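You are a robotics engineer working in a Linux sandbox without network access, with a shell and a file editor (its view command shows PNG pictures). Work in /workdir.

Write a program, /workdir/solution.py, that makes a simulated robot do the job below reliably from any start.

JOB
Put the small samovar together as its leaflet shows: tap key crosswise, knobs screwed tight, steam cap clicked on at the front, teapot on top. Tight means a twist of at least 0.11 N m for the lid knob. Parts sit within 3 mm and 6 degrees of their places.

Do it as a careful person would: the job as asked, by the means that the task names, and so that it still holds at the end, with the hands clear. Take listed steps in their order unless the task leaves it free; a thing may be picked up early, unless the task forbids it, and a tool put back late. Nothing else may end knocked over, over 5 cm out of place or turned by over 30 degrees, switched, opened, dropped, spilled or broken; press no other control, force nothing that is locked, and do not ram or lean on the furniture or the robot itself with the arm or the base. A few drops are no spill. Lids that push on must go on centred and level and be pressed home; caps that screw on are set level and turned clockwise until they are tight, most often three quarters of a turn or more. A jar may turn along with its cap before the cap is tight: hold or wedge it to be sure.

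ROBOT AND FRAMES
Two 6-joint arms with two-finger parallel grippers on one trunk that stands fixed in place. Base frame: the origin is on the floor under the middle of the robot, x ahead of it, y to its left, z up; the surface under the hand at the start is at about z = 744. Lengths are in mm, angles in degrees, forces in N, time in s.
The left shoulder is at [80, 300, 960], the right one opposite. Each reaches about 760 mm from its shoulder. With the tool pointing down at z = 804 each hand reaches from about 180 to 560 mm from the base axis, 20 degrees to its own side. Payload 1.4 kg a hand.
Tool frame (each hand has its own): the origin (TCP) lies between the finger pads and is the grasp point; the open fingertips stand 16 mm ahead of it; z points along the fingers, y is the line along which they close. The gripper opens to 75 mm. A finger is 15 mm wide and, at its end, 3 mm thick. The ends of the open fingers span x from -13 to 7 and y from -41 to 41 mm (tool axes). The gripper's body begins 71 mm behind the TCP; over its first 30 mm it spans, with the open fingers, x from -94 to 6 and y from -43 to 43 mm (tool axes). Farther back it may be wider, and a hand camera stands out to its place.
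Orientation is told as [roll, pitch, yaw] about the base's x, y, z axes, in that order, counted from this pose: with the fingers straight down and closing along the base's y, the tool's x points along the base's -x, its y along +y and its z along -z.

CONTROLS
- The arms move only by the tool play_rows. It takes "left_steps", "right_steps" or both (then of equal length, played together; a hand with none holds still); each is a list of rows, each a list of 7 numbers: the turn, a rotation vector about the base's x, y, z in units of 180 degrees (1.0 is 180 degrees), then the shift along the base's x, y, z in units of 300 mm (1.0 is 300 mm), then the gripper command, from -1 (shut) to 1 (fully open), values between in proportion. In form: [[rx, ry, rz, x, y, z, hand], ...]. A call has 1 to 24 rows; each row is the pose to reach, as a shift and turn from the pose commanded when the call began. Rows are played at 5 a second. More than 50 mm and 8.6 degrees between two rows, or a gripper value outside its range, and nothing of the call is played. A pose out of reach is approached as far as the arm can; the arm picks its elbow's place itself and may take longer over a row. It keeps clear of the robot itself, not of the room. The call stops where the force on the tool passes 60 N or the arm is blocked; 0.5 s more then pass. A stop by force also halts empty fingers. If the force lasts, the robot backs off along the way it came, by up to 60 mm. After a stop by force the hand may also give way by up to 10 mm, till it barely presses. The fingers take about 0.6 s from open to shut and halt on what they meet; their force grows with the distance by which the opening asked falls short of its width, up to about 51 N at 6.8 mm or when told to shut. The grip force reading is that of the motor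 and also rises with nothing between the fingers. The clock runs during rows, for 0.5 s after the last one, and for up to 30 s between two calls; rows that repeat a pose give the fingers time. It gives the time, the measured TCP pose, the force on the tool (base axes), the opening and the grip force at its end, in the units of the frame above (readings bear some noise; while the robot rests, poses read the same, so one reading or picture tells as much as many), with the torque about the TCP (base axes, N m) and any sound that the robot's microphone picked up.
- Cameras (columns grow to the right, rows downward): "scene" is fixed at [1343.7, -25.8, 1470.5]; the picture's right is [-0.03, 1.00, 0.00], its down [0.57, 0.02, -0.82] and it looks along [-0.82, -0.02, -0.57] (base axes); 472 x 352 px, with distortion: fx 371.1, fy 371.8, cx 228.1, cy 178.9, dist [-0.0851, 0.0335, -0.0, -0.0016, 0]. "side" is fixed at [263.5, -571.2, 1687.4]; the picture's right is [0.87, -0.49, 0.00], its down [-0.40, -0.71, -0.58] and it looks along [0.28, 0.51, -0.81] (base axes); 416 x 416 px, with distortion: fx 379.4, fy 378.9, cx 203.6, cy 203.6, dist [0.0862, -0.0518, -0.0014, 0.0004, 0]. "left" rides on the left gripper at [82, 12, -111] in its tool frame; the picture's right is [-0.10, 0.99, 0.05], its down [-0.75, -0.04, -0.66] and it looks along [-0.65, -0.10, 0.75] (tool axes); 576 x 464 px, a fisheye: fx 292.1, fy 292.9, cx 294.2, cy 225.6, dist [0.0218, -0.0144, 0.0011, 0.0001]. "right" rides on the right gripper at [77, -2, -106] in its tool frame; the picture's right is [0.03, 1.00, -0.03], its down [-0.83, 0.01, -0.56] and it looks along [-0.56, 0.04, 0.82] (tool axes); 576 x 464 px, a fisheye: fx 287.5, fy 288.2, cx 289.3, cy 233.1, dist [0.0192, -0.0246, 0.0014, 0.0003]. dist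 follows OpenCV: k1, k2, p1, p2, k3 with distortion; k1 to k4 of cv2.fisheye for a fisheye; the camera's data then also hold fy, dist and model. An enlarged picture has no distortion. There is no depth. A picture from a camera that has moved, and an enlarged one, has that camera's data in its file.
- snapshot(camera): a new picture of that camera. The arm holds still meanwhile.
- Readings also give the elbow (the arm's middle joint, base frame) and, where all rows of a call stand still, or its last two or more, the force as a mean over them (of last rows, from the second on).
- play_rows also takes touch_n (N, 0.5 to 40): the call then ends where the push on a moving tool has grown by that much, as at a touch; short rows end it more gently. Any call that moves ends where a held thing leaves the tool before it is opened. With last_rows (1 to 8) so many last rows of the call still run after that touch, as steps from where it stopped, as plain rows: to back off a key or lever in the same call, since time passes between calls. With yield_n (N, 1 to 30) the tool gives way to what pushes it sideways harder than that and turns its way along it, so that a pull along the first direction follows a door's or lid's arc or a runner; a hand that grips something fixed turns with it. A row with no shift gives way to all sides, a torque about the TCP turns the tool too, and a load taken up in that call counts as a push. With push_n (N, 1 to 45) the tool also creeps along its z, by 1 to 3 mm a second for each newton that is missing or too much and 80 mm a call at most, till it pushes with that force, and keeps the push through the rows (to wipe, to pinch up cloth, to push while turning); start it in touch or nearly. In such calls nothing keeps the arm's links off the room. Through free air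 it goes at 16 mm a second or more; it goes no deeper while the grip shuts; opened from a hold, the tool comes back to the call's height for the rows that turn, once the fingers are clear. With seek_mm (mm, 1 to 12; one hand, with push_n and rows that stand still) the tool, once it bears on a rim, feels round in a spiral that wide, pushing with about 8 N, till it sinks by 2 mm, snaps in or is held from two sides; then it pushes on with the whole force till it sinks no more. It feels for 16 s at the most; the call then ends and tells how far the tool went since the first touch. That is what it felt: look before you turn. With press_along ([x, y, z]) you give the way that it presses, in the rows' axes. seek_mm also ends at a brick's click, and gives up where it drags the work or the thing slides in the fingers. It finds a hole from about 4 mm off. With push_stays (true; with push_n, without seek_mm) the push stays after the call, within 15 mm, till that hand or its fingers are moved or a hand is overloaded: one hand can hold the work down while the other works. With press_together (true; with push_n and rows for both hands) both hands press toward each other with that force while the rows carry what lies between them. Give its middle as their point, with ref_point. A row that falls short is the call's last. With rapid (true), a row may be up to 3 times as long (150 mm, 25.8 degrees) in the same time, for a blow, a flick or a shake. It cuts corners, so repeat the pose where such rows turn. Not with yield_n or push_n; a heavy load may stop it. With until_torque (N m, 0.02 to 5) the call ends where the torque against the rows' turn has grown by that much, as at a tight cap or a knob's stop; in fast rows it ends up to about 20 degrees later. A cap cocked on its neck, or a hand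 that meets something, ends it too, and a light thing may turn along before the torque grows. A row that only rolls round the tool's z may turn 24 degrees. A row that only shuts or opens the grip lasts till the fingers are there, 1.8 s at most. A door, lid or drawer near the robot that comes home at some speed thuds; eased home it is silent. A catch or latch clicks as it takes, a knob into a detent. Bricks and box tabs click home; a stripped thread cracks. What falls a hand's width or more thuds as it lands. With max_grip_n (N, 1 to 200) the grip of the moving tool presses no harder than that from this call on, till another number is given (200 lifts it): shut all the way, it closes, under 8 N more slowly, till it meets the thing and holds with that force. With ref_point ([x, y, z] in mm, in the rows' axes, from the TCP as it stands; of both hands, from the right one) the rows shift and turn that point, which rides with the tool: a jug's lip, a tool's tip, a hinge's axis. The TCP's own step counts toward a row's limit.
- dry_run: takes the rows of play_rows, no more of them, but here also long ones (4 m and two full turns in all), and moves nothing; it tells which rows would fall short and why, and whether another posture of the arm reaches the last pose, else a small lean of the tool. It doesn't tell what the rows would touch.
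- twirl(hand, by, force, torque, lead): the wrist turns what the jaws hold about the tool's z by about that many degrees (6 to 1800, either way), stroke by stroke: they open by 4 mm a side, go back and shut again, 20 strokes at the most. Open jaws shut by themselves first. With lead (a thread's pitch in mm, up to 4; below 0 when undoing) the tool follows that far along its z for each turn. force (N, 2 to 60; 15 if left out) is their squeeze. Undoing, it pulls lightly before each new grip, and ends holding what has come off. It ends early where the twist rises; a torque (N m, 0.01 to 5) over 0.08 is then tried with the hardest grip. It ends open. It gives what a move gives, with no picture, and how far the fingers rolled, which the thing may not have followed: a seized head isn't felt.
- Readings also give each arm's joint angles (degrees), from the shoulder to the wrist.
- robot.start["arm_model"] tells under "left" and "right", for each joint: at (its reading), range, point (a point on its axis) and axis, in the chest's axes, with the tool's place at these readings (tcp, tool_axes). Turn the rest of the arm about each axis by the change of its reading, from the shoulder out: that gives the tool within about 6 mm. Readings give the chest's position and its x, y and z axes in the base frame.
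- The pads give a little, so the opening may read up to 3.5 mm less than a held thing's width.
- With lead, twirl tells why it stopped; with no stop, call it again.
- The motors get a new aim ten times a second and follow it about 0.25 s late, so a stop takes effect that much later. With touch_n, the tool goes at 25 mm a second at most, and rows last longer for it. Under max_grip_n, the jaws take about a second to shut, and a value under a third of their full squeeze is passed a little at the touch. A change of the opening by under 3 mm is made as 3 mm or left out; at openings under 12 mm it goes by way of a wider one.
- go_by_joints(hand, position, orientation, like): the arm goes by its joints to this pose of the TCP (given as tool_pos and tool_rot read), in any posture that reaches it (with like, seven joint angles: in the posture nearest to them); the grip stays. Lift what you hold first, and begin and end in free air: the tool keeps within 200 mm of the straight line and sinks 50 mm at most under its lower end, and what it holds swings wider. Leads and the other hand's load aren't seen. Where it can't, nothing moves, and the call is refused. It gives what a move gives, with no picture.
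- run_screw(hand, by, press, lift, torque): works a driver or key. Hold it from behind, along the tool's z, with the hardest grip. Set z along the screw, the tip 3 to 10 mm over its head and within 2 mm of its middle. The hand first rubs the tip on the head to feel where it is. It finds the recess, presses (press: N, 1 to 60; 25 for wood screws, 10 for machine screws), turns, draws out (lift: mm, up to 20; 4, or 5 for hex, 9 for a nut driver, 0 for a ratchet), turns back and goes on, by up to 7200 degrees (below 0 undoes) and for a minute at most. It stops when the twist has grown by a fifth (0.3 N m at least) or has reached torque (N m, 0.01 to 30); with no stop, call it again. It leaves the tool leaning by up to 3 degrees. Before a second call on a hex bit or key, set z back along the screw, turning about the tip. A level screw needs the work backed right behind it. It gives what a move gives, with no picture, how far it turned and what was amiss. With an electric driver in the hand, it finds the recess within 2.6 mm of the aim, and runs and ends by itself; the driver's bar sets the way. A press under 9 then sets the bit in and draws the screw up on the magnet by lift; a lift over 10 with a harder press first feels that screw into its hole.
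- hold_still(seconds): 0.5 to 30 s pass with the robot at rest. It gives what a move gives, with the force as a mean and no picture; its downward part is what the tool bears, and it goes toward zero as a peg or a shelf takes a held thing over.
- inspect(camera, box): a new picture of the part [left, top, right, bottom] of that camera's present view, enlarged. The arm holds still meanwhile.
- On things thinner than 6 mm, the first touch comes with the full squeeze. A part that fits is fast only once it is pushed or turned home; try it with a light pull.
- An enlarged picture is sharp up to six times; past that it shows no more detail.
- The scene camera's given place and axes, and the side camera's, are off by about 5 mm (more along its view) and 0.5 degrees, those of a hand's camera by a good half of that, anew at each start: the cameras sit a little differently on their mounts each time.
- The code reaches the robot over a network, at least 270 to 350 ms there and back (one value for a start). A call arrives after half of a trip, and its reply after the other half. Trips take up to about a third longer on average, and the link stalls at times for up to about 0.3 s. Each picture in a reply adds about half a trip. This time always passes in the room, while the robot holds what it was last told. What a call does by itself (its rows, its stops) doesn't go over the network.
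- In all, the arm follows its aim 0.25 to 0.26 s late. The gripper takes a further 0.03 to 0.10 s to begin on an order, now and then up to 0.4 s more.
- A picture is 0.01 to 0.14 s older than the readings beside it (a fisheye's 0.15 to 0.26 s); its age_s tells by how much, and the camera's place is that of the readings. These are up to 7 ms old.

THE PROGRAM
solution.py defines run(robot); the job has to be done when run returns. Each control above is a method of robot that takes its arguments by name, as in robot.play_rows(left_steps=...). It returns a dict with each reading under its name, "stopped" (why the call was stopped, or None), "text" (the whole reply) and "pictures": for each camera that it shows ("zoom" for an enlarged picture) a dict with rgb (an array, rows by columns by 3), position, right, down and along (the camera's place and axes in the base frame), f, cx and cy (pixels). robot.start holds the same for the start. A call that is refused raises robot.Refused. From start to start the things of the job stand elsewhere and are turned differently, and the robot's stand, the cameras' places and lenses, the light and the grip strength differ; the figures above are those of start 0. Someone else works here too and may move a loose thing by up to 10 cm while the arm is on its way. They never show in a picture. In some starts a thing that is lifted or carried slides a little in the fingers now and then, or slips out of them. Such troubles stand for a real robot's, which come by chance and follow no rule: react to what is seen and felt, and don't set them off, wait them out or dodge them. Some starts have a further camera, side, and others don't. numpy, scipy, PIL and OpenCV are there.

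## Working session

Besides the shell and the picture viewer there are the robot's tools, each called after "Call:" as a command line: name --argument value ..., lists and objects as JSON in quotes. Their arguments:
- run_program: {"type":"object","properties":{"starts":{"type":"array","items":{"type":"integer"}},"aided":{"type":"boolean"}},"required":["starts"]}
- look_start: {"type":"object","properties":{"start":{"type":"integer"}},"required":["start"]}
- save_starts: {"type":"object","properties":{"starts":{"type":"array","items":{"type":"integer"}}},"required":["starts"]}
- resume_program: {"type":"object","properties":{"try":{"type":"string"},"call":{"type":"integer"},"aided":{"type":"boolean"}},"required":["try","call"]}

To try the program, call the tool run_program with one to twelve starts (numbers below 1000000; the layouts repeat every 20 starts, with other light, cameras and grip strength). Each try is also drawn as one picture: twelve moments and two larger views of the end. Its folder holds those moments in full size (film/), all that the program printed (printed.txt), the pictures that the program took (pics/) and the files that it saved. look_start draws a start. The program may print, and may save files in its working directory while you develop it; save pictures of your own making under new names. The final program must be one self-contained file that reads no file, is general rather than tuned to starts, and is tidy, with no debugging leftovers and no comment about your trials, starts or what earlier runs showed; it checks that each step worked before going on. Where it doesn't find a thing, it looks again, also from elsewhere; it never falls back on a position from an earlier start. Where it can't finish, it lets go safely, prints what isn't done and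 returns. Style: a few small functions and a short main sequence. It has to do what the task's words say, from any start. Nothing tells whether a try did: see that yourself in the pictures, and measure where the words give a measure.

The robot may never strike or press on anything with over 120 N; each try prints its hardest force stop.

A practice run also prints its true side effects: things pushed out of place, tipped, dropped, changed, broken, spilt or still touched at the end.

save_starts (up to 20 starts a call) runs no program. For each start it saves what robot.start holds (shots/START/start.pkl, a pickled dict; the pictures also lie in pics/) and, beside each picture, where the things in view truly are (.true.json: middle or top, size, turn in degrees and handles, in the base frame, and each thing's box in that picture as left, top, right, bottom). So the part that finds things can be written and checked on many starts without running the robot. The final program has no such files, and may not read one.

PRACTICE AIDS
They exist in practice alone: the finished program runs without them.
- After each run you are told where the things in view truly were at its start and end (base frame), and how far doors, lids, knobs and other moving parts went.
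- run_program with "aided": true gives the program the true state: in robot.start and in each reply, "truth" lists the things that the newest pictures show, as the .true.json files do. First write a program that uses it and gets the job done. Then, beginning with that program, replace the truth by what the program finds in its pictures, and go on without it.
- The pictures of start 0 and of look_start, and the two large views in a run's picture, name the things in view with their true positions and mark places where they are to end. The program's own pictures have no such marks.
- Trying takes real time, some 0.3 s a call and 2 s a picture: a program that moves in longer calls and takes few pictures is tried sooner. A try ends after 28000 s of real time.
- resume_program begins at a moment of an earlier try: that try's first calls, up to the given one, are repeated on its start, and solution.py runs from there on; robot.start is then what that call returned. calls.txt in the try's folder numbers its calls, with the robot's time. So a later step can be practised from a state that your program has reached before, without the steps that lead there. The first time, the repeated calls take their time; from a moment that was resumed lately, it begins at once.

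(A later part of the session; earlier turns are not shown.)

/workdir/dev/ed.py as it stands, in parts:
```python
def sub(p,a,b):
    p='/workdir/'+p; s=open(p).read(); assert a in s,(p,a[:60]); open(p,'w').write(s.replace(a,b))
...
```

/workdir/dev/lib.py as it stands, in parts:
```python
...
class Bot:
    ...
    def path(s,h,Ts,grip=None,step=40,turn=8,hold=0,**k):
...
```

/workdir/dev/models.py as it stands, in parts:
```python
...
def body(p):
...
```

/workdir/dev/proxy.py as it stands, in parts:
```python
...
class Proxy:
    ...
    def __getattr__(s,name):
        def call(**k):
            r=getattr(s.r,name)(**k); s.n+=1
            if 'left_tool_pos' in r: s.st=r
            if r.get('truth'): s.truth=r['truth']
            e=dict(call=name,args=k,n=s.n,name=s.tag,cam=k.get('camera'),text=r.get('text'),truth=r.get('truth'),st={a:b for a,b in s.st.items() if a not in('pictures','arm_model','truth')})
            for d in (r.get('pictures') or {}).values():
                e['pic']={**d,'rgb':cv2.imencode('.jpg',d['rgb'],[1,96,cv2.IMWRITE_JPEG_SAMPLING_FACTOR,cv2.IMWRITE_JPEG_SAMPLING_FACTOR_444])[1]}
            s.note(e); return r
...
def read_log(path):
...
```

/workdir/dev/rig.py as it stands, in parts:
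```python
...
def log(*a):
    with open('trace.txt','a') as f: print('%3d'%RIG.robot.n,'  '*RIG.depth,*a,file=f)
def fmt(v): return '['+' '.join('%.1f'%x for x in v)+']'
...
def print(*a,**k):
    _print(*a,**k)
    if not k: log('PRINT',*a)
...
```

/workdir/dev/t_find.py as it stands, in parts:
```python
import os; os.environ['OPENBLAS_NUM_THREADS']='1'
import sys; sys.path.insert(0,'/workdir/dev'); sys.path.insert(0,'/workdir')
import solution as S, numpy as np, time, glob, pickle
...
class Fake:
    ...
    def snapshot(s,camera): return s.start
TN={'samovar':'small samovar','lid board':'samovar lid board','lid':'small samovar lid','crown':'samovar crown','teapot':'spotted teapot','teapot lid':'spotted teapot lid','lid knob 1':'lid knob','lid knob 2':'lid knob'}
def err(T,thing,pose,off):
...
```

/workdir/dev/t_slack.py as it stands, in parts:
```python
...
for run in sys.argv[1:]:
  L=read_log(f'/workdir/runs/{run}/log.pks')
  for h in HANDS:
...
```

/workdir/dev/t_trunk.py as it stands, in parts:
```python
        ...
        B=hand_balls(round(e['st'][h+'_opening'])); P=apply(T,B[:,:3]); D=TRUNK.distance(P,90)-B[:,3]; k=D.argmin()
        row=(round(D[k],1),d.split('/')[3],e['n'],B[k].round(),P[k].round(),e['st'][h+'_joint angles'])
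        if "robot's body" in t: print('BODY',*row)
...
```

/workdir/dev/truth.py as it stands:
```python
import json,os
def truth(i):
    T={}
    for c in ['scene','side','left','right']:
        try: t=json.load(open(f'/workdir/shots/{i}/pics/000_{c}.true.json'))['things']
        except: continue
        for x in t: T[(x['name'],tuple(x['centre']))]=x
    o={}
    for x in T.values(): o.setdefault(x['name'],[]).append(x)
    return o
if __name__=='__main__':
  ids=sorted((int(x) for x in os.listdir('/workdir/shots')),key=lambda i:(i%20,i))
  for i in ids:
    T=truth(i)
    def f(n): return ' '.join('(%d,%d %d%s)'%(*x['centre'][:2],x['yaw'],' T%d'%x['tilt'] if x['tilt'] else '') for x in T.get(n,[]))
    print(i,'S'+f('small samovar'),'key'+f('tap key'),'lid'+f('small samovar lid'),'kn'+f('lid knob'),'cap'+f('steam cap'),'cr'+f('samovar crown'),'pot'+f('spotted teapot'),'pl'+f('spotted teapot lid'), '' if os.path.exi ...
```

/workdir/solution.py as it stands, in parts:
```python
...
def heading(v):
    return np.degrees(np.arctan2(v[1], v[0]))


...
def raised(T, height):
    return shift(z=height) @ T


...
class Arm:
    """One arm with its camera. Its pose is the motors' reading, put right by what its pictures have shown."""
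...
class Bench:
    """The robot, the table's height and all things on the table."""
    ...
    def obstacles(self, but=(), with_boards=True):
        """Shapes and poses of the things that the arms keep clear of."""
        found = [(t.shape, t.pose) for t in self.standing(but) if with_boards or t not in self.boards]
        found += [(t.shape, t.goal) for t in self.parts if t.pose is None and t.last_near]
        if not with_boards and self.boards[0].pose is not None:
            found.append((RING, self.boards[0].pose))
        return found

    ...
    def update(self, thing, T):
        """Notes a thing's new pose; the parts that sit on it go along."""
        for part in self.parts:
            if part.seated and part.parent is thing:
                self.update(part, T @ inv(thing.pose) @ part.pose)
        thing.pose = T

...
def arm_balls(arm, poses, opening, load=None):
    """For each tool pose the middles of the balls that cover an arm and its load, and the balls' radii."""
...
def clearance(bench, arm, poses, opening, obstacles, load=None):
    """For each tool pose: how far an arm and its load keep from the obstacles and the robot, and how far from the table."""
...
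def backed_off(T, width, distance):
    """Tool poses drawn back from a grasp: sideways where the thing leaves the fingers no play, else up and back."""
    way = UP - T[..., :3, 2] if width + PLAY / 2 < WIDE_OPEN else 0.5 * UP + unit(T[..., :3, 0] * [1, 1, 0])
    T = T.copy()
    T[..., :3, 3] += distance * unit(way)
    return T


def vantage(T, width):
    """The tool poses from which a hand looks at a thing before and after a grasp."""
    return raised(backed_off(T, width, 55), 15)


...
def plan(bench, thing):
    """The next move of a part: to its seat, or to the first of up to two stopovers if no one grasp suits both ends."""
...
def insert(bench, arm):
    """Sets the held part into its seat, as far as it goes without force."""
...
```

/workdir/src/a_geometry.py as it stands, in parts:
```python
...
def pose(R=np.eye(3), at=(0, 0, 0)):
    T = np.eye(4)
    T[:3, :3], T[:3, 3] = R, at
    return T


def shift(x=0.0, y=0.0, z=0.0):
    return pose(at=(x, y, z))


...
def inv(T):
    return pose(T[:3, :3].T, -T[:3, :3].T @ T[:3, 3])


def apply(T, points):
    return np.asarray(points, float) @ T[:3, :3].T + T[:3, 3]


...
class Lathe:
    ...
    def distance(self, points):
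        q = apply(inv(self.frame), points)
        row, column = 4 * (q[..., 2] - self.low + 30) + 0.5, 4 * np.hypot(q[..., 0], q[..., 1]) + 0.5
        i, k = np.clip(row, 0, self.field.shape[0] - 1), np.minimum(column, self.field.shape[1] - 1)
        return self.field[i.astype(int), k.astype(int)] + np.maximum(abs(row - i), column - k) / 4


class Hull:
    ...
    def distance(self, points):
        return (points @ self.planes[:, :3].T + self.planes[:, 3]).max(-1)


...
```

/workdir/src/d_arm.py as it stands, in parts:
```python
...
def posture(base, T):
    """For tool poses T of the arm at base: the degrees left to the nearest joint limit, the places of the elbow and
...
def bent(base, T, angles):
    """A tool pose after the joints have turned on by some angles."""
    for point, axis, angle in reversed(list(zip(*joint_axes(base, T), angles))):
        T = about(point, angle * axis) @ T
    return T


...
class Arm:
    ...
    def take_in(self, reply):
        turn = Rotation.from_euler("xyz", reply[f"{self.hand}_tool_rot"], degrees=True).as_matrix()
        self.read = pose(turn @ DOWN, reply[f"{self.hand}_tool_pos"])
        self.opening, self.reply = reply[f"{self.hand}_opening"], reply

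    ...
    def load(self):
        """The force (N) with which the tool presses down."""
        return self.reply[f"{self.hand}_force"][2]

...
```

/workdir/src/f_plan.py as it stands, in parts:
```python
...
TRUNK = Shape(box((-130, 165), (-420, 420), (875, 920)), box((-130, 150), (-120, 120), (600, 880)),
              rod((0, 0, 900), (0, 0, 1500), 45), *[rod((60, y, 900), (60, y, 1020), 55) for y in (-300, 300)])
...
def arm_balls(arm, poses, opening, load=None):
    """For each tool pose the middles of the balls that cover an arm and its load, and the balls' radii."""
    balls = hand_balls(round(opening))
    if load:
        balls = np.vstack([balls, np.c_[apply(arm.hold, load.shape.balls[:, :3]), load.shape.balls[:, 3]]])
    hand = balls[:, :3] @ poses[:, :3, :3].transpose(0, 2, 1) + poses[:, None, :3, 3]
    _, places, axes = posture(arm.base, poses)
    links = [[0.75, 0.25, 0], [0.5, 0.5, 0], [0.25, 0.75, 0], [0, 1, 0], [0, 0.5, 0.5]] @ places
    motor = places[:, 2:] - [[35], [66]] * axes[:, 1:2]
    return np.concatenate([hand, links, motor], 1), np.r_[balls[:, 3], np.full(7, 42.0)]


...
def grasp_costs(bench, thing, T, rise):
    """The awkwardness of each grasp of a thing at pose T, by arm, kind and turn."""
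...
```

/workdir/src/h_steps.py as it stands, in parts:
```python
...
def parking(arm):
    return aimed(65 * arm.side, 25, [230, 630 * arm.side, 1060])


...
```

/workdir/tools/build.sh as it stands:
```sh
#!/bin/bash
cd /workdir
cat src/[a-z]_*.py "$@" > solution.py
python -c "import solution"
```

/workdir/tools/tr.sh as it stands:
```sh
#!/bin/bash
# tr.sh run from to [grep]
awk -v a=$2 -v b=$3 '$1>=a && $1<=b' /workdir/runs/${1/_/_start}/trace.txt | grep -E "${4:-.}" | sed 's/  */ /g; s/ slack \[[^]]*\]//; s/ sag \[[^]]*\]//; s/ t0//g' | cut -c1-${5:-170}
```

View /workdir/runs/037_start64/film.png

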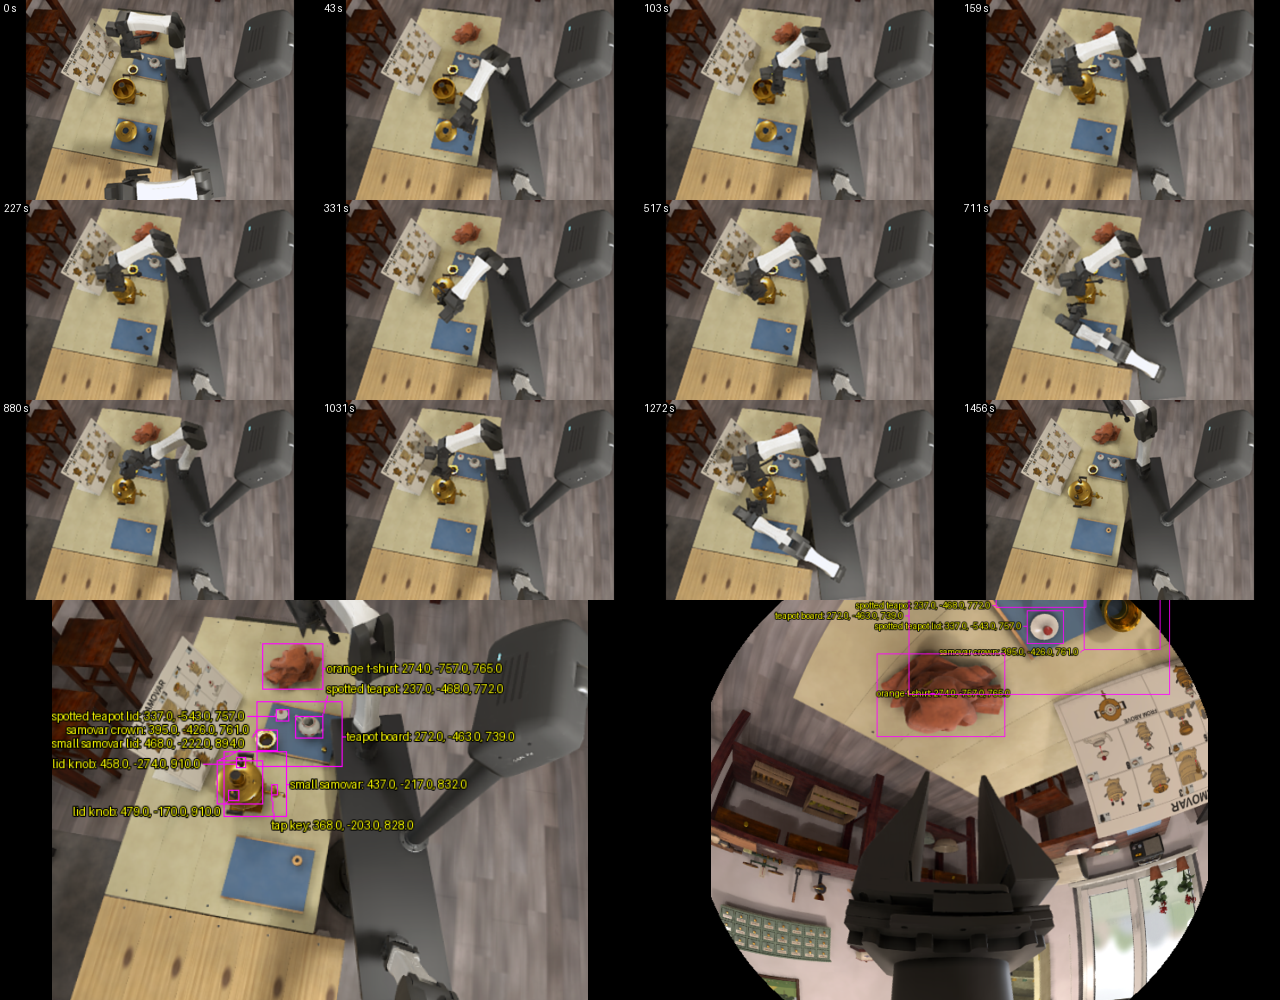

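```bash
cd /workdir; cat > /tmp/fa.py <<'EOF'
import sys; sys.path[:0]=['/workdir','/workdir/dev']
import numpy as np, pickle, solution as S
from proxy import read_log
from scipy.spatial.transform import Rotation
np.set_printoptions(precision=0,suppress=True,linewidth=200)
SH={'samovar':S.BODY,'lid':S.LID,'tap key':S.KEY,'lid knob 1':S.KNOB,'lid knob 2':S.KNOB,'teapot':S.POT,'crown':S.CROWN}
for arg in sys.argv[1:]:
    run,h,calls=arg.split(':'); run=run.replace('_','_start'); hand={'l':'left','r':'right'}[h]
    L=read_log(f'runs/{run}/log.pks')
    for n in map(int,calls.split(',')):
        c=[e for e in L if e['call']=='case' and e['after']['n']<=n][-1]['after']; a=c['arms'][h=='r']
        e=[e for e in L if e.get('n')==n and 'st' in e][0]; st=e['st']
        T=S.pose(Rotation.from_euler('xyz',st[hand+'_tool_rot'],degrees=True).as_matrix()@S.DOWN,st[hand+'_tool_pos'])
        sh=np.array([60,-300 if h=='r' else 300,960.]); T=S.shift(*a['offset'])@S.bent(sh,T,a['slack'])
        _,P,ax=S.posture(sh+a['offset'],T)
        print(n,T[:3,3],'z',100*T[:3,2],'joints',np.array(st[hand+'_joint angles']),'elbow,wrist,hinge',P.ravel(),'pin',100*ax[:,1],'F',st[hand+'_force'])
        pts=np.vstack([P[0]*.5+P[1]*.5,P[1],(P[1]+P[2])/2,P[2],P[2]-35*ax[:,1],P[2]-66*ax[:,1],S.apply(T,[(-44,0,-133),(-44,0,-100),(88,5,-116)])])
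        for k,s in SH.items():
            if c['things'][k]['pose'] is None: continue
            d=s.distance(S.apply(S.inv(c['things'][k]['pose']),pts),150)
            if d.min()<110: print('    ',k,d)
        print('     trunk',S.TRUNK.distance(pts-a['offset'],150))
EOF
python /tmp/fa.py 037_64:r:473,484,495,498,499,523,524; tail -5 runs/037_start64/printed.txt; grep -n -i "leaf" shots/4/pics/*scene*.true.json | head -3; python - <<'EOF'
import json,glob
f=glob.glob('/workdir/shots/4/pics/*scene*.true.json')+glob.glob('/workdir/shots/4/*scene*.true.json')
print(f)
for t in json.load(open(f[0])): print(t)
EOF
```

```text
473 [ 236. -357.  852.] z [-44. -35. -82.] joints [  8.  23.   0. 126.  60. 107. -24.] elbow,wrist,hinge [ 199. -295. 1206.  376. -271. 1028.  338. -276.  964.] pin [-85. -11.  51.] F [0.1, -0.8, 0.0]
     samovar [150. 108.  97.  91.  67.  44.  80.  94. 150.]
     lid [150. 137. 105.  82.  59.  39.  93.  91. 150.]
     tap key [150. 150. 145. 118.  98.  80.  97.  80. 150.]
     lid knob 1 [150. 121. 137. 150. 118.  90. 150. 150. 150.]
     lid knob 2 [150. 114.  97. 114.  78.  49. 114. 126. 150.]
     trunk [150. 150. 150. 150. 150. 150. 141. 126.  75.]
484 [ 239. -372.  849.] z [-37. -43. -82.] joints [  8.  20.   0. 130.  55. 112. -31.] elbow,wrist,hinge [ 190. -295. 1209.  362. -271. 1026.  328. -276.  960.] pin [-88. -12.  46.] F [0.8, -0.9, -0.3]
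     samovar [150. 106. 109.  87.  71.  44.  89.  98. 150.]
     lid [150. 135. 104.  90.  62.  40.  99.  96. 150.]
     tap key [150. 150. 143. 115.  96.  80.  95.  85. 150.]
     lid knob 1 [150. 132. 147. 150. 125.  97. 150. 150. 150.]
     lid knob 2 [150. 112. 109. 125.  86.  58. 121. 133. 150.]
     trunk [150. 150. 150. 145. 150. 150. 132. 120.  71.]
495 [ 243. -372.  844.] z [-37. -44. -82.] joints [  8.  22.   0. 129.  54. 113. -29.] elbow,wrist,hinge [ 197. -294. 1207.  365. -270. 1020.  331. -275.  955.] pin [-88. -13.  47.] F [-2.1, -10.5, 15.5]
     samovar [150. 101. 106.  82.  63.  38.  86.  93. 150.]
     lid [150. 129.  99.  87.  55.  34.  91.  91. 150.]
     tap key [150. 150. 138. 109.  90.  74.  90.  82. 150.]
     lid knob 1 [150. 128. 144. 150. 119.  92. 150. 150. 150.]
     lid knob 2 [150. 106. 106. 118.  80.  55. 117. 130. 150.]
     trunk [150. 150. 150. 148. 150. 150. 136. 124.  66.]
498 [ 297. -365.  803.] z [-13. -41. -90.] joints [  9.  23.   0. 131.  36. 113. -30.] elbow,wrist,hinge [ 207. -293. 1204.  365. -269. 1009.  350. -272.  937.] pin [-97. -15.  20.] F [-0.4, -0.7, 1.7]
     samovar [150.  89.  96.  63.  44.  26.  53.  56. 150.]
     lid [150. 118.  84.  65.  41.  24.  52.  58. 150.]
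     tap key [150. 150. 123.  90.  79.  70.  67.  66. 150.]
     lid knob 1 [150. 131. 137. 131.  99.  74. 141. 150. 150.]
     lid knob 2 [150.  95.  97.  91.  60.  37.  91. 100. 150.]
     trunk [150. 150. 150. 150. 150. 150. 150. 150.  54.]
499 [ 295. -359.  818.] z [-15. -43. -89.] joints [ 10.  21.   0. 130.  41. 114. -29.] elbow,wrist,hinge [ 200. -291. 1206.  368. -260. 1021.  350. -263.  949.] pin [-95. -17.  24.] F [-0.7, 0.3, -0.6]
     samovar [150. 101.  93.  76.  55.  25.  57.  55. 150.]
     lid [150. 130.  96.  67.  50.  29.  57.  54. 150.]
     tap key [150. 150. 131.  98.  86.  75.  76.  62. 150.]
     lid knob 1 [150. 123. 131. 132.  96.  68. 136. 150. 150.]
     lid knob 2 [150. 107.  99. 100.  67.  47.  92.  99. 150.]
     trunk [150. 150. 150. 150. 150. 150. 150. 150.  55.]
523 [ 225. -380.  810.] z [-62. -15. -77.] joints [ -8.  36.   0. 122.  58. 104. -16.] elbow,wrist,hinge [ 257. -333. 1173.  405. -353.  969.  360. -347.  910.] pin [-79.  10.  61.] F [1.4, -0.2, -0.6]
     samovar [150.  96.  81.  84.  56.  30. 103. 122. 150.]
     lid [150.  97. 107.  99.  76.  69. 112. 141. 150.]
     lid knob 2 [150.  96.  99. 113.  96.  86. 139. 150. 150.]
     crown [150. 150. 150. 141. 120. 101. 116.  95. 150.]
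     trunk [150. 150. 150. 150. 150. 150. 150. 131.  40.]
524 [ 235. -380.  832.] z [-59. -17. -79.] joints [ -7.  31.   0. 120.  62. 104. -15.] elbow,wrist,hinge [ 241. -330. 1184.  409. -351.  998.  367. -345.  937.] pin [-81.  10.  58.] F [0.9, -1.4, -0.3]
     samovar [150. 124.  94.  78.  59.  35.  96. 114. 150.]
     lid [150. 107. 103. 113.  81.  62. 112. 124. 150.]
     lid knob 2 [150.  92. 106. 109.  85.  72. 127. 150. 150.]
     trunk [150. 150. 150. 150. 150. 150. 150. 139.  58.]
steam cap: the right arm has stopped short: stopped in row 4 (right hand): the arm was blocked (forearm on something outside); the commanded pose is now the measured one
steam cap: the right arm has stopped short: stopped in row 4 (right hand): the arm was blocked (forearm on something outside); the commanded pose is now the measured one
steam cap: enough
Giving up enough
Not done: steam cap, crown, teapot, teapot lid
['/workdir/shots/4/pics/000_scene.true.json']
time_s
things
```

```bash
cd /workdir; cat dev/t_plan.py | head -70; cat dev/replay.py | head -50; cat src/b_models.py
```

```text
import os; os.environ['OPENBLAS_NUM_THREADS']='1'
import sys; sys.path.insert(0,'/workdir/dev'); sys.path.insert(0,'/workdir')
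import solution as S, numpy as np, time, glob, pickle
from truth import truth
from t_find import Fake, TN
S.Arm.find_fingers=lambda s:None
def bench_from_truth(i,seed=0):
    b=S.Bench(Fake(i)); rng=np.random.default_rng(seed+i); T={}
    for j in range(i%20,60,20):
        for k,v in truth(j).items():
            if len(v)>len(T.get(k,[])): T[k]=v
    T.update({k:v for k,v in truth(i).items() if len(v)>=len(T[k])})
    b.level=T['small samovar'][0]['foot_top_z'][0]
    for th in [b.body,*b.boards,*b.parts]:
        if TN.get(th.name,th.name) not in T: continue
        L=T[TN.get(th.name,th.name)]; t=L[-1 if th is b.knobs[1] else 0]; c=np.array(t['centre'],float)
        if t['tilt']<5:
            R=S.rot(t['yaw']*S.UP); p=c-R@(th.shape.centre*[1,1,0]); p[2]=b.level+(t['foot_top_z'][0]-b.level>5)*9
        else:
            R=S.rot(rng.uniform(0,360)*S.UP)@S.rot([t['tilt'],0,0]); p=c-R@th.shape.centre
            p[2]+=b.floor(c)-(th.shape.corners@R[2]+p[2]).min()
        th.pose=S.pose(R,p)
    return b
if __name__=='__main__':
  for i in range(int(sys.argv[1]),20,2):
    b=bench_from_truth(i); t0=time.time(); o=''
    for th in b.parts:
        if th.pose is None: continue
        o+=th.name[-5:].strip()+':'
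        for k in range(3):
            m=S.plan(b,th)
            if m.cost>50: o+='FAIL'; break
            o+=f"{m.arm.hand[0]}{m.lean:.0f}{'n'*int(m.width==47)}/{m.cost:.0f}"+('>' if m.stopover is not None else '')
            if m.stopover is None: break
            th.pose=m.stopover
        o+=' '; th.pose=th.goal; th.seated=True
    print(i,o,'%.0fs'%(time.time()-t0),flush=True)
import os; os.environ['OPENBLAS_NUM_THREADS']='1'
import sys,glob,time; sys.path[:0]=['/workdir/dev','/workdir']
os.makedirs('/tmp/rp',exist_ok=True); os.chdir('/tmp/rp')
import solution as S
from solution import *
from vis import tile
S.save_fit=lambda *a:None; S.log=lambda *a:None
def entries(path):
    with open(path,'rb') as f:
        while 1:
            try: yield pickle.load(f)
            except (EOFError,pickle.UnpicklingError): return
def dec(p): return {**p,'rgb':cv2.imdecode(p['rgb'],1)}
class Fake:
    n=0; truth=None
    def note(s,e): pass
    def snapshot(s,camera): return {'pictures':{camera:dec(s.snaps[camera])}}
    def inspect(s,**k): s.last=s.queue.pop(0) if s.queue else s.last; return {'pictures':{'zoom':dec(s.last)}}
Arm.find_fingers=lambda s:None
def cases(runs,pick=lambda c:True):
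    for f in sorted(sum((glob.glob(f'/workdir/runs/{r.replace("_","_start")}{"" if "_" in r else "*"}/log.pks') for r in runs),[])):
        R=Fake(); R.snaps={}; pics=[]; b=None
        for e in entries(f):
            R.truth=e.get('truth') or R.truth
            if e['call']=='snapshot': R.snaps[e['cam']]=e['pic']; R.start={**e['st'],'pictures':{}}
            if e['call']=='inspect': pics=pics[-5:]+[e]
            if e['call']=='case':
                k=HANDS.index(e['hand']); e['thing']=e['args'][0] if e['fn']!='see_held' else e['before']['arms'][k]['held']
                e['id']=f.split('/')[3].replace('start','')+':%d'%e['after']['n']; e['seated']=e['before']['things'][e['thing']]['seated']
                if not pick(e): continue
                RIG.robot=R; b=b or Bench(R); N=restore(b,e['before']); R.queue=[p['pic'] for p in pics if p['n']>e['before']['n']]
                t=time.process_time()
                e['fit']=getattr(S,e['fn'])(b,b.arms[k],*[N[a] if isinstance(a,str) else a for a in e['args']],**e['kw'])
                e['time']=time.process_time()-t; e['last']=RIG.last; e['b']=b; e['arm']=b.arms[k]; e['obj']=N[e['thing']]; e['truth']=R.truth
                yield e
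def overlay(e,k=0,size=500):
    pics,shape,T=e['last']; im=M.draw(pics[k],[(shape,T)],size=size); cv2.putText(im,'%s %.2f'%(e['id'],e['fit'].match),(4,16),0,.55,(255,255,0),2); return im
if __name__=='__main__':
    G={}
    for e in cases(sys.argv[1].split(','),eval('lambda c:'+(sys.argv[2] if len(sys.argv)>2 else 'True'))):
        G.setdefault((e['fn'],e['thing'].rstrip('12 '),e['seated']),[]).append((e['match'],e['fit'].match,e['time'],e['id']))
    for k,v in sorted(G.items()):
        a=np.array([x[:3] for x in v]); print(*k,len(v),'old %.3f new %.3f t %.1f'%tuple(a.mean(0)),'worst',*['%s %.2f'%(x[3],x[1]) for x in sorted(v,key=lambda x:x[1])[:3]])


# ---------------------------------------------------------------- models
# Each stands on z = 0 with its axis upright. The tap and the vent are at -y, the teapot's handle is at +x.

def band(z):
    return [(70.3, z - 2.4, 0), (71.3, z - 1.6, 1), (71.3, z, 1), (70.3, z + 0.8, 1)]


def dot(turn):
    way = rot(turn * UP)[:, 0]
    return Lathe([(0, -1), (5.7, 0, 1), (0, 0.3)], 38.6 * way + 29.9 * UP, way, 16)


BODY = Shape(
    Lathe([(0, 17.5), (45.2, 17.5, 0), (45.2, 17.7), (30.9, 25.4, 0), (26.9, 30.4, 1), (26.9, 43, 1), (45.1, 50.7, 0),
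           (61.7, 65.4, 0), (69.7, 85.9, 0), *band(108), *band(137.5), (68.4, 146.8, 1), (70.3, 151.9), (63.4, 151.9),
           (63.4, 99, 0), (50, 84, 0), (0, 84)], sides=64),
    Lathe([(0, 79), (19.15, 79, 0), (19.15, 195.9, 0), (17.2, 199), (15.9, 199, 1), (0, 199)]),
    marks=[box((-54, 54), (-54, 54), (11.7, 18.5)),
           Lathe([(0, 56.1), (8.7, 56.1), (8.7, 61.5, 0), (11.4, 61.5), (11.4, 85.6), (6.9, 85.6), (6.3, 84.4), (6.3, 62, 0),
                  (0, 62)], (0, -102, 0)),
           rod((0, -58, 72.8), (0, -88, 72.8), 5.8, ends=0), rod((0, -87, 72.8), (0, -94, 72.8), 6.75),
           rod((0, -110, 72.8), (0, -117.7, 72.8), 5.15),
           *tube([(0, -117.7, 72.8, 4.5), (0, -123.7, 71.2, 4.5), (0, -128.1, 66.8, 4.5), (0, -129.7, 60.8, 4.5)]),
           Lathe([(0, 49.3), (4.5, 49.3), (4.5, 60.8, 0), (0, 60.8)], (0, -129.7, 0), sides=24),
           *[rod((x, -24.9, 136), (x, 24.9, 136), 7.1) for x in (-98.2, 98.2)]])
KEY = Shape(
    Lathe([(0, 0), (4.2, 0), (5.9, 3.2, 0), (5.9, 19.9), (9.4, 19.9), (9.4, 23.1), (3.65, 23.1), (3.65, 27.9, 0), (0, 27.9)]),
    Hull([(side * x, y, z) for x, z in [(0, 23.9), (14.8, 37.4), (16.3, 41.7), (13.2, 52.4), (0, 57.6)]
          for side in (-1, 1) for y in (-3, 3)]))
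LID = Shape(
    Lathe([(20, 10.9, 0), (62, 5, 0), (62, 0, 0), (65, 0), (65, 6, 0), (70.3, 6), (70.3, 8.95), (61, 10.9, 0), (48, 13.5, 0),
           (33.5, 14.05, 1), (32.3, 13.95, 1), (24.4, 13.9, 0), (24.4, 30.85), (21.45, 30.85), (20, 29.45)], sides=64),
    marks=[*[Lathe([(0, 11), (2.8, 11, 0), (2.8, 21.6, 0), (2, 22.95), (0, 22.95)], (x, 0, 0), sides=20) for x in (-52.75, 52.75)],
           Lathe([(0, 12), (5.35, 12, 0), (5.35, 19.95, 0), (4.45, 20.85, 1), (2.9, 20.85, 1), (0, 20.85)], (0, -47.8, 0), sides=24)])
KNOB = Shape(Lathe([(0, 11), (3.3, 11, 0), (3.3, 1), (4.3, 0), (8.5, 0), (8.5, 12, 1), (11.5, 17, 0), (11.5, 31), (7, 35.1),
                    (3.9, 35.1, 0), (3.9, 35.9), (0, 35.9)]))
CAP = Shape(Lathe([(0, 0), (9.45, 0), (9.45, 14), (3.1, 18.95, 0), (0, 18.95)]))
CROWN = Shape(Lathe([(21.4, 0), (24.7, 0), (24.7, 16), (36.1, 28.8), (36.1, 37.95), (32.5, 37.95), (30.45, 35.85), (30.45, 31, 0),
                     (26.5, 31), (21.55, 17), (21.4, 15.85, 1)], sides=48))
POT = Shape(
    Lathe([(0, 0), (28.1, 0), (28.1, 8, 1), (27.5, 8.1, 0), (32.9, 12.6, 0), (36.8, 17.9, 0), (39, 23.6, 0),
           (39.3, 29.5, 0), (37.9, 35.3, 0), (34.6, 40.8, 0), (29.8, 45.6, 0), (23.5, 49.6, 1), (23.5, 59.6, 1),
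           (22.6, 60.9, 0), (22, 60.9, 1), (19.35, 60.1, 1), (19.35, 48, None), (0, 48)], sides=48),
    marks=[*map(dot, range(0, 360, 36)),
           *tube([(x, 0, z, 3.7) for x, z in [(29, 46), (48.5, 50.2), (57.8, 44.9), (58.4, 29.8), (47.9, 20.8), (33.7, 17.8)]]),
           *tube([(-34.5, 0, 22.2, 6.05), (-51.1, 0, 30.1, 4.9), (-54.8, 0, 42.3, 4.3), (-58.3, 0, 54.9, 3.5)])])
POT_LID = Shape(Lathe([(0, 0), (19.2, 0), (19.2, 7.2), (23.5, 7.2), (23.5, 9.2), (14, 13.6, 0), (5.6, 15.85, 1), (7.4, 23.8, 1),
                       (7.4, 27.2), (3.95, 30.3), (0, 30.3)]))
BOARD = Shape(box((-105, 105), (-135, 135), (0, 9)), *[box((99 * side, 105 * side), (-135, 135), (8, 12)) for side in (-1, 1)])
RING = Shape(Lathe([(6.3, 8, 0), (16.4, 8, 0), (16.4, 30), (7.5, 30), (6.3, 28.8)], (51, -89, 0), sides=32))
RING_BOARD = Shape(*BOARD.solids, *RING.solids)


@lru_cache(None)
def fingers(opening):
    """The two fingers in the tool's frame."""
    cuts = [(15.5, 4.2, -7.4, 2.9, 0), (-14, 6.6, -31.65, 6.35, 0.5), (-28, 6.8, -47, 12, 3), (-52, 7, -88, 21.6, 8)]
    pieces = [Hull([(x, side * (opening / 2 + y), z) for z, front, back, thick, inset in pair
                    for x, y in ((front, 0), (front, thick), (back, thick), (back, inset))])
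              for side in (-1, 1) for pair in zip(cuts, cuts[1:])]
    shape = Shape(*pieces, bulk=[box((-94, 7), (-opening / 2 - 21, opening / 2 + 21), (-66, -53))])
    e = shape.edges
    shape.edges = e[((abs(e[:, 2] - e[:, 5]) > 1) | (e[:, 2] > 15.4)) & ((e[:, 6:9] * e[:, 9:12]).sum(1) < 0.95)]
    return shape
```

```bash
cd /workdir; cat > dev/cpb.py <<'EOF'
"""bench from a checkpoint, offline (plain or rig build)"""
import os; os.environ['OPENBLAS_NUM_THREADS']='1'
import sys; sys.path[:0]=['/workdir/dev','/workdir']
import solution as S, numpy as np, pickle
from t_find import Fake
np.set_printoptions(precision=1,suppress=True,linewidth=200)
S.Arm.find_fingers=lambda s:None
if hasattr(S,'log'): S.log=lambda *a:None
def bench(run,n):
    b=S.Bench(Fake(0)); d=pickle.load(open(f"/workdir/runs/{run.replace('_','_start')}/cp_{n:03d}.pkl",'rb'))
    b.level=d['level']; N={t.name:t for t in(b.body,*b.boards,*b.parts)}
    for k,v in d['things'].items(): N[k].__dict__.update(v)
    for a,v in zip(b.arms,d['arms']): a.__dict__.update(v); a.held=N.get(v['held'])
    return b
EOF
cat > /tmp/t1.py <<'EOF'
import sys; sys.path.insert(0,'/workdir/dev')
from cpb import *
for n,f in ((470,0),(483,1),(494,2),(510,3)):
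    b=bench('037_64',n); b.cap.failures=f; m=S.plan(b,b.cap); a=m.arm
    tool=b.cap.pose@m.grasp
    stops=np.array([tool,S.backed_off(tool,m.width,22),S.vantage(tool,m.width),S.raised(tool,30)])
    print(n,m.lean,m.cost,b.body.pose[:3,3],S.heading(b.body.pose[:,0]),'off',a.offset,a.slack)
    P,r=S.arm_balls(a,stops,33)
    for T,p in zip(stops,P):
        print('  ',T[:3,3],100*T[:3,2],[ (t.name,np.round((t.shape.distance(S.apply(S.inv(t.pose),p[-3:]),100)-r[-3:]))) for t in (b.body,b.lid,b.knobs[1])])
    print(S.clearance(b,a,stops,33,b.obstacles([b.cap])).T)
EOF
python /tmp/t1.py
```

```text
470 -40 7.334866570500479 [ 456.  -246.4  734.3] -101.09240649833016 off [ 17.8 -11.    2.5] [ 0.   0.2  0.2  1.9 -0.5 -0.6]
   [ 212.2 -384.   765.2] [-51.  -39.2 -76.6] [('samovar', array([12., 58., 58.])), ('lid', array([11., 58., 58.])), ('lid knob 2', array([51., 58., 58.]))]
   [ 218.2 -379.5  785.9] [-51.  -39.2 -76.6] [('samovar', array([14., 58., 58.])), ('lid', array([12., 57., 58.])), ('lid knob 2', array([42., 58., 58.]))]
   [ 227.2 -372.6  831.9] [-51.  -39.2 -76.6] [('samovar', array([46., 58., 58.])), ('lid', array([34., 58., 58.])), ('lid knob 2', array([50., 58., 58.]))]
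   [ 212.2 -384.   795.2] [-51.  -39.2 -76.6] [('samovar', array([22., 58., 58.])), ('lid', array([27., 58., 58.])), ('lid knob 2', array([48., 58., 58.]))]
[[ 2.2 12.2 25.8  6.8]
 [ 8.7 29.4 75.4 38.7]]
483 -40 7.655910623267637 [ 456.5 -246.4  734.3] -101.29264160882987 off [ 17.8 -11.    2.5] [ 0.   0.2  0.2  1.9 -0.5 -0.6]
   [ 211.5 -383.1  765.2] [-43.6 -47.2 -76.6] [('samovar', array([23., 58., 58.])), ('lid', array([22., 58., 58.])), ('lid knob 2', array([58., 58., 58.]))]
   [ 216.6 -377.6  785.9] [-43.6 -47.2 -76.6] [('samovar', array([26., 58., 58.])), ('lid', array([25., 58., 58.])), ('lid knob 2', array([58., 58., 58.]))]
   [ 224.2 -369.3  831.9] [-43.6 -47.2 -76.6] [('samovar', array([47., 58., 58.])), ('lid', array([38., 58., 58.])), ('lid knob 2', array([58., 58., 58.]))]
   [ 211.5 -383.1  795.2] [-43.6 -47.2 -76.6] [('samovar', array([33., 58., 58.])), ('lid', array([38., 58., 58.])), ('lid knob 2', array([58., 58., 58.]))]
[[ 4.5  9.4 29.5  4.5]
 [ 8.7 29.4 75.4 38.7]]
494 -40 7.927933826420631 [ 456.8 -246.1  734.3] -101.39985442165307 off [ 17.8 -11.    2.5] [ 0.   0.2  0.2  1.9 -0.5 -0.6]
   [ 211.5 -383.1  765.2] [-43.6 -47.2 -76.6] [('samovar', array([23., 58., 58.])), ('lid', array([23., 58., 58.])), ('lid knob 2', array([58., 58., 58.]))]
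   [ 216.6 -377.6  785.9] [-43.6 -47.2 -76.6] [('samovar', array([27., 58., 58.])), ('lid', array([25., 58., 58.])), ('lid knob 2', array([58., 58., 58.]))]
   [ 224.3 -369.3  831.9] [-43.6 -47.2 -76.6] [('samovar', array([47., 58., 58.])), ('lid', array([38., 58., 58.])), ('lid knob 2', array([58., 58., 58.]))]
   [ 211.5 -383.1  795.2] [-43.6 -47.2 -76.6] [('samovar', array([33., 58., 58.])), ('lid', array([38., 58., 58.])), ('lid knob 2', array([58., 58., 58.]))]
[[ 4.6  9.7 29.5  4.6]
 [ 8.7 29.4 75.4 38.7]]
510 -40 11.646874601502851 [ 479.5 -236.5  734.3] -100.5344094659817 off [ 25.7 -11.5   0.6] [ 0.   0.2  0.2  1.7 -0.4 -0.2]
   [ 213.8 -387.5  765.2] [-63.8  -8.2 -76.6] [('samovar', array([24., 58., 58.])), ('lid', array([58., 58., 58.])), ('lid knob 2', array([58., 58., 58.]))]
   [ 221.2 -386.5  785.9] [-63.8  -8.2 -76.6] [('samovar', array([32., 58., 58.])), ('lid', array([58., 58., 58.])), ('lid knob 2', array([58., 58., 58.]))]
   [ 232.4 -385.1  831.9] [-63.8  -8.2 -76.6] [('samovar', array([58., 58., 58.])), ('lid', array([58., 58., 58.])), ('lid knob 2', array([58., 58., 58.]))]
   [ 213.8 -387.5  795.2] [-63.8  -8.2 -76.6] [('samovar', array([41., 58., 58.])), ('lid', array([58., 58., 58.])), ('lid knob 2', array([58., 58., 58.]))]
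[[-0.6 11.7 30.   4.2]
 [ 8.7 29.4 75.4 38.7]]
```

```bash
cd /workdir; cp -r src /tmp/src_037; cat dev/ed.py; python - <<'EOF'
import sys; sys.path.insert(0,'dev')
from ed import *
sub('src/f_plan.py','[[35], [66]] * axes[:, 1:2]','[[35], [66]] * axes[:, None, :, 1]')
EOF
tools/build.sh; python /tmp/t1.py | grep -v '^   '; (python dev/t_plan.py 0 > /tmp/p0.txt & python dev/t_plan.py 1 > /tmp/p1.txt; wait); sort -n /tmp/p0.txt /tmp/p1.txt
```

```text
def sub(p,a,b):
    p='/workdir/'+p; s=open(p).read(); assert a in s,(p,a[:60]); open(p,'w').write(s.replace(a,b))
def between(p,a,b,new):
    p='/workdir/'+p; s=open(p).read(); i=s.index(a); j=s.index(b,i+1) if b else len(s); open(p,'w').write(s[:i]+new+s[j:])
470 -35 9.592440079354496 [ 456.  -246.4  734.3] -101.09240649833016 off [ 17.8 -11.    2.5] [ 0.   0.2  0.2  1.9 -0.5 -0.6]
[[ 0.2  6.6 30.   0.2]
 [14.7 35.7 82.1 44.7]]
483 -35 9.839026915347082 [ 456.5 -246.4  734.3] -101.29264160882987 off [ 17.8 -11.    2.5] [ 0.   0.2  0.2  1.9 -0.5 -0.6]
[[ 0.2  6.7 30.   0.2]
 [14.7 35.7 82.1 44.7]]
494 -35 8.851313862188707 [ 456.8 -246.1  734.3] -101.39985442165307 off [ 17.8 -11.    2.5] [ 0.   0.2  0.2  1.9 -0.5 -0.6]
[[ 0.3  6.7 30.   0.3]
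 [14.7 35.7 82.1 44.7]]
510 -40 11.646874601502851 [ 479.5 -236.5  734.3] -100.5344094659817 off [ 25.7 -11.5   0.6] [ 0.   0.2  0.2  1.7 -0.4 -0.2]
[[-0.6 11.7  6.2  4.2]
 [ 8.7 29.4 75.4 38.7]]
0 p key:l25/0 lid:l40/15>l50/6 nob 1:l-65/8 nob 2:l90/11>l60/4 m cap:r35/1 crown:r45/5 eapot:r55/4 t lid:r50/2  9s
1 p key:l80/28>l75/19 lid:l20/4 nob 1:l90/9>l55/2 nob 2:l60/5 m cap:r45/3 crown:r35/5 eapot:r25/19>r45n/16 t lid:r45/2  18s
2 p key:r25/0 lid:l45/17>r50/7 nob 1:r35/0 nob 2:r30/0 m cap:r25/1 crown:r35/5 eapot:r40/5 t lid:r45/2  4s
3 p key:l25/0 lid:l25/5 nob 1:l65/7 nob 2:l30/0 m cap:l25/1 crown:r50/5 eapot:r55/3 t lid:l50/3  4s
4 p key:r25/1 lid:r15/3 nob 1:l65/6 nob 2:l-45/8>r25/0 m cap:r-35/6 crown:r25/5 eapot:r5/11>r30/5 t lid:r35/1  12s
5 p key:r25/0 lid:l50/25>l40/15>r50/6 nob 1:r45/2 nob 2:r40/0 m cap:r25/1 crown:r30/5 eapot:r50/3 t lid:r40/2  3s
6 p key:l25/1 lid:l20/4 nob 1:l25/0 nob 2:l55/4 m cap:l35/2 crown:r25/5 eapot:r5/11>r35/5 t lid:l45/2  10s
7 p key:l15/0 lid:l25/4 nob 1:l55/4 nob 2:l35/0 m cap:r25/1 crown:r25/5 eapot:r30/5 t lid:r35/1  6s
8 p key:r25/1 lid:l0/12>r50/6 nob 1:r45/0 nob 2:l55/8>r35/0 m cap:r15/1 crown:r25/5 eapot:r10/11>r40/5 t lid:r35/1  12s
9 p key:l40/1 lid:l25/5 nob 1:l90/13>r55/5 nob 2:l25/0 m cap:l50/4 crown:r25/5 eapot:r15/12>r30/8 t lid:r30/1  16s
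10 p key:l25/0 lid:l20/13>l40/6 nob 1:l60/5 nob 2:l65/5 m cap:l35/1 crown:r45/5 eapot:l45/6 t lid:r50/2  5s
11 p key:r25/0 lid:r50/7 nob 1:r35/0 nob 2:r25/0 m cap:r25/1 crown:r30/5 eapot:r5/9>r50/3 t lid:r40/2  6s
12 p key:r25/1 lid:r40/6 nob 1:l75/11 nob 2:r25/0 m cap:r15/1 crown:r25/5 eapot:r25/6 t lid:r35/1  3s
13 p key:l20/1 lid:l20/5 nob 1:l-80/10 nob 2:l90/10>l55/2 m cap:l15/1 crown:r40/7 eapot:r45/1 t lid:r50/2  11s
14 p key:r20/1 lid:l40/6 nob 1:l30/0 nob 2:r25/0 m cap:r15/2 crown:r25/5 eapot:r10/5>r45/1 t lid:r35/1  9s
15 p key:r55/1 lid:l-30/9 nob 1:l25/0 nob 2:l35/0 m cap:l30/1 crown:r40/5 eapot:r15/11>r35/5 t lid:l40/2  10s
16 p key:l25/0 lid:l25/14>l40/6 nob 1:l35/0 nob 2:l40/0 m cap:r30/2 crown:r25/5 eapot:r5/7>r30/1 t lid:r40/2  9s
17 p key:l25/0 lid:l30/5 nob 1:r40/0 nob 2:r25/0 m cap:r15/1 crown:r30/5 eapot:r0/12>r30/6 t lid:r40/2  8s
18 p key:l15/1 lid:l40/6 nob 1:r35/0 nob 2:r25/0 m cap:r25/2 crown:r30/5 eapot:r5/4>r35/1 t lid:r35/1  9s
19 p key:r25/0 lid:l40/15>r50/7 nob 1:l55/3 nob 2:r35/0 m cap:r25/2 crown:r40/5 eapot:r35/5 t lid:r45/2  3s
```

```bash
cd /workdir; grep -H -B3 "PRINT" runs/037_start{61,80,92,65,68}/trace.txt | grep -v "put together" | sed 's/runs.037_start//; s/trace.txt//; s/  */ /g; s/ slack \[[^]]*\]//' | cut -c1-200 | grep -v -E "withdrawn|^--" | head -60; grep -c leant runs/037_*/trace.txt
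```

```text
61/-647 === checkpoint steam cap done
61/-647 time 1789.1 real 3723 cpu 83
61/-647 plan crown right lean 25 w 72.0 cost 146.2 stopover
61/:647 PRINT crown: no grasp of the crown is in reach
61/-864 play l 1 [-7.5 12.8 3.3 -0.7 0.3 3.5] g20 -> open 21.4 F [-4.3 -6.3 -7.0] Mz -0.11
80/-303 === checkpoint lid knob 1 done
80/-303 time 833.5 real 1454 cpu 36
80/-303 plan lid knob 2 left lean 90 w 35.9 cost 169.4 stopover
80/:303 PRINT lid knob 2: no grasp of the lid knob 2 is in reach
80/-662 play l 7 [-14.4 10.2 -13.9 2.3 3.7 0.0] g0 -> open 17.8 F [1.6 -3.4 28.8] Mz -0.03
80/-663 play l 7 [-14.7 10.4 -12.5 2.3 3.7 0.1] g0 -> open 17.8 F [-0.9 0.4 32.6] Mz -0.12
80/-664 TROUBLE the left arm has stopped short: stopped in row 7 (left hand): the arm was blocked; the commanded pose is now the measured one stopped in row 7 (left hand): the arm was blocked; the com
80/:664 PRINT steam cap: the left arm has stopped short: stopped in row 7 (left hand): the arm was blocked; the commanded pose is now the measured one
80/-905 play r 19 [-223.5 -637.2 144.0 2.8 4.9 -55.9] g47 -> open 47.2 F [-1.9 4.3 -4.7] Mz -0.05 stops so far: 1
92/-316 === checkpoint lid knob 1 done
92/-316 time 846.2 real 1611 cpu 44
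92/-316 plan lid knob 2 right lean 55 w 22.6 cost 262.0 
92/:316 PRINT lid knob 2: no grasp of the lid knob 2 is in reach
92/-743 play r 13 [-86.7 -413.4 134.7 0.8 0.4 -63.5] g47 -> open 46.7 F [-3.3 7.3 -5.0] Mz 0.00
65/- 79 play l 4 [-1.7 -2.9 13.3 -0.5 -0.6 -0.5] g63 -> open 63.1 F [-2.6 1.6 -0.2] Mz 0.01
65/- 80 play l 24 [-21.8 -3.3 51.3 0.6 0.7 0.2] g63 -> open 63.1 F [-1.8 2.2 -0.5] Mz -0.03
65/- 80 plan lid left lean -130 w 49.0 cost inf 
65/: 80 PRINT lid: no grasp of the lid is in reach
65/-134 see r samovar 0.44/328 off [1.7 5.4 8.0] err[3.4 1.5 14.5] yaw-1 tilt0/0
65/-138 settle r x4 left [0.1 -0.1 0.1 -0.1 0.1 -0.1] sag [0.2 0.1 0.9] 
65/-141 TROUBLE it has slipped out of the fingers stopped in row 7 (right hand): the held thing left the tool; the commanded pose is now the measured one
65/:141 PRINT lid: it has slipped out of the fingers
65/-405 === checkpoint lid knob 1 done
65/-405 time 1078.0 real 1822 cpu 69
65/-405 plan lid knob 2 left lean -130 w 22.6 cost inf 
65/:405 PRINT lid knob 2: no grasp of the lid knob 2 is in reach
65/-991 play r 19 [-174.4 -502.1 129.9 0.8 7.6 -129.9] g20 -> open 21.0 F [-1.7 5.6 -3.7] Mz 0.00
68/-166 see l lid knob 1 0.66/545 off [5.1 10.7 -3.3] err[10.2 13.9 -1.5] yaw0 tilt91/90
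68/-167 play l 15 [0.8 0.3 -2.1 0.0 -0.0 0.3] g37 -> open 36.2 F [1.5 -0.3 -1.3] Mz -0.06
68/-170 settle l x3 left [-2.3 2.3 -10.2 -0.7 -0.2 0.5] sag [0.3 -0.9 1.0] False
68/:170 PRINT lid knob 1: the fingers have met something
68/-822 play r 14 [-135.2 -473.6 144.9 0.6 0.1 -75.5] g47 -> open 46.8 F [-2.4 5.6 -4.2] Mz 0.03
runs/037_start61/trace.txt:0
runs/037_start64/trace.txt:4
runs/037_start65/trace.txt:0
runs/037_start67/trace.txt:0
runs/037_start68/trace.txt:0
runs/037_start72/trace.txt:0
runs/037_start73/trace.txt:0
runs/037_start75/trace.txt:0
runs/037_start80/trace.txt:0
runs/037_start88/trace.txt:0
runs/037_start89/trace.txt:0
runs/037_start92/trace.txt:0
```

```bash
cd /workdir; cat > /tmp/t2.py <<'EOF'
import sys; sys.path.insert(0,'/workdir/dev')
from cpb import *
for run,n,name in (('037_61',647,'crown'),('037_80',303,'lid knob 2'),('037_92',316,'lid knob 2'),('037_65',405,'lid knob 2')):
    b=bench(run,n); th=[t for t in b.parts if t.name==name][0]; m=S.plan(b,th); a=m.arm
    tk=S.grasp_costs(b,th,th.pose,30); se=S.grasp_costs(b,th,th.goal,th.depth+25)
    print(run,name,a.hand,m.lean,'%.1f'%m.cost,'taking',tk.min((1,2)),'seating',se.min((1,2)),'at',th.centre,th.pose[2,2].round(2),'body',b.body.pose[:2,3],[x.pose[:3,3] for x in b.arms])
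    for x in b.arms: x.read=S.parking(x)
    m=S.plan(b,th); print('    parked:',m.arm.hand,m.lean,'%.1f'%m.cost)
EOF
python /tmp/t2.py; tools/tr.sh 037_65 55 82 'plan|see|held|PRINT|check'
```

```text
037_61 crown right 25 146.2 taking [inf 2.5] seating [2.5 inf] at [ 582.2 -145.8  756.7] 1.0 body [440.9  33.4] [array([430.4,  47.4, 973. ]), array([398.9, -65.2, 924.9])]
    parked: right 35 5.0
037_80 lid knob 2 left -130 inf taking [0.1 inf] seating [inf  0.] at [536.6 385.2 754.1] 0.02 body [559.6 -14.3] [array([548.8,  58.2, 984.8]), array([ 520.2, -106.4,  944.1])]
    parked: left 90 11.0
037_92 lid knob 2 left 35 64.6 taking [0.1 inf] seating [13.4  0. ] at [454.2   6.8 765.8] 1.0 body [ 458.4 -227.4] [array([456. , -86.1, 933.9]), array([ 457.5, -175.7,  997.6])]
    parked: right 25 0.0
037_65 lid knob 2 left -130 inf taking [ 0. inf] seating [13.2  0. ] at [434.1 170.8 773. ] 1.0 body [ 533.8 -188.9] [array([530.8, -79.4, 934.6]), array([ 543.6, -149.3, 1001. ])]
    parked: right 35 0.1
 57 see l samovar 0.58/423 off [-9.5 -16.2 5.3] err[1.6 -5.2 14.5] yaw2 tilt0/0
 59 see l samovar 0.55/432 off [-6.8 -8.5 7.5] err[1.8 -4.5 14.5] yaw1 tilt0/0
 62 see l lid 0.66/446 off [-1.8 -7.1 6.8] err[4.1 -3.5 8.6] yaw1 tilt0/0
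 65 see l lid 0.53/429 off [-1.1 -4.5 6.5] err[4.1 -3.5 8.6] yaw1 tilt0/0
 70 held lid 0.54/421 hold [4.4 0.0 14.7] axis [-76.4 -0.1 -64.5] to goal [-242.5 -8.6 -114.7 0.3 0.7 -158.0]
 72 held lid 0.47/421 hold [4.5 0.0 14.8] axis [-76.5 -0.1 -64.4] to goal [-242.8 -7.2 -112.0 -0.3 0.3 -70.5]
 80 plan lid left lean -130 w 49.0 cost inf 
 80 PRINT lid: no grasp of the lid is in reach
```

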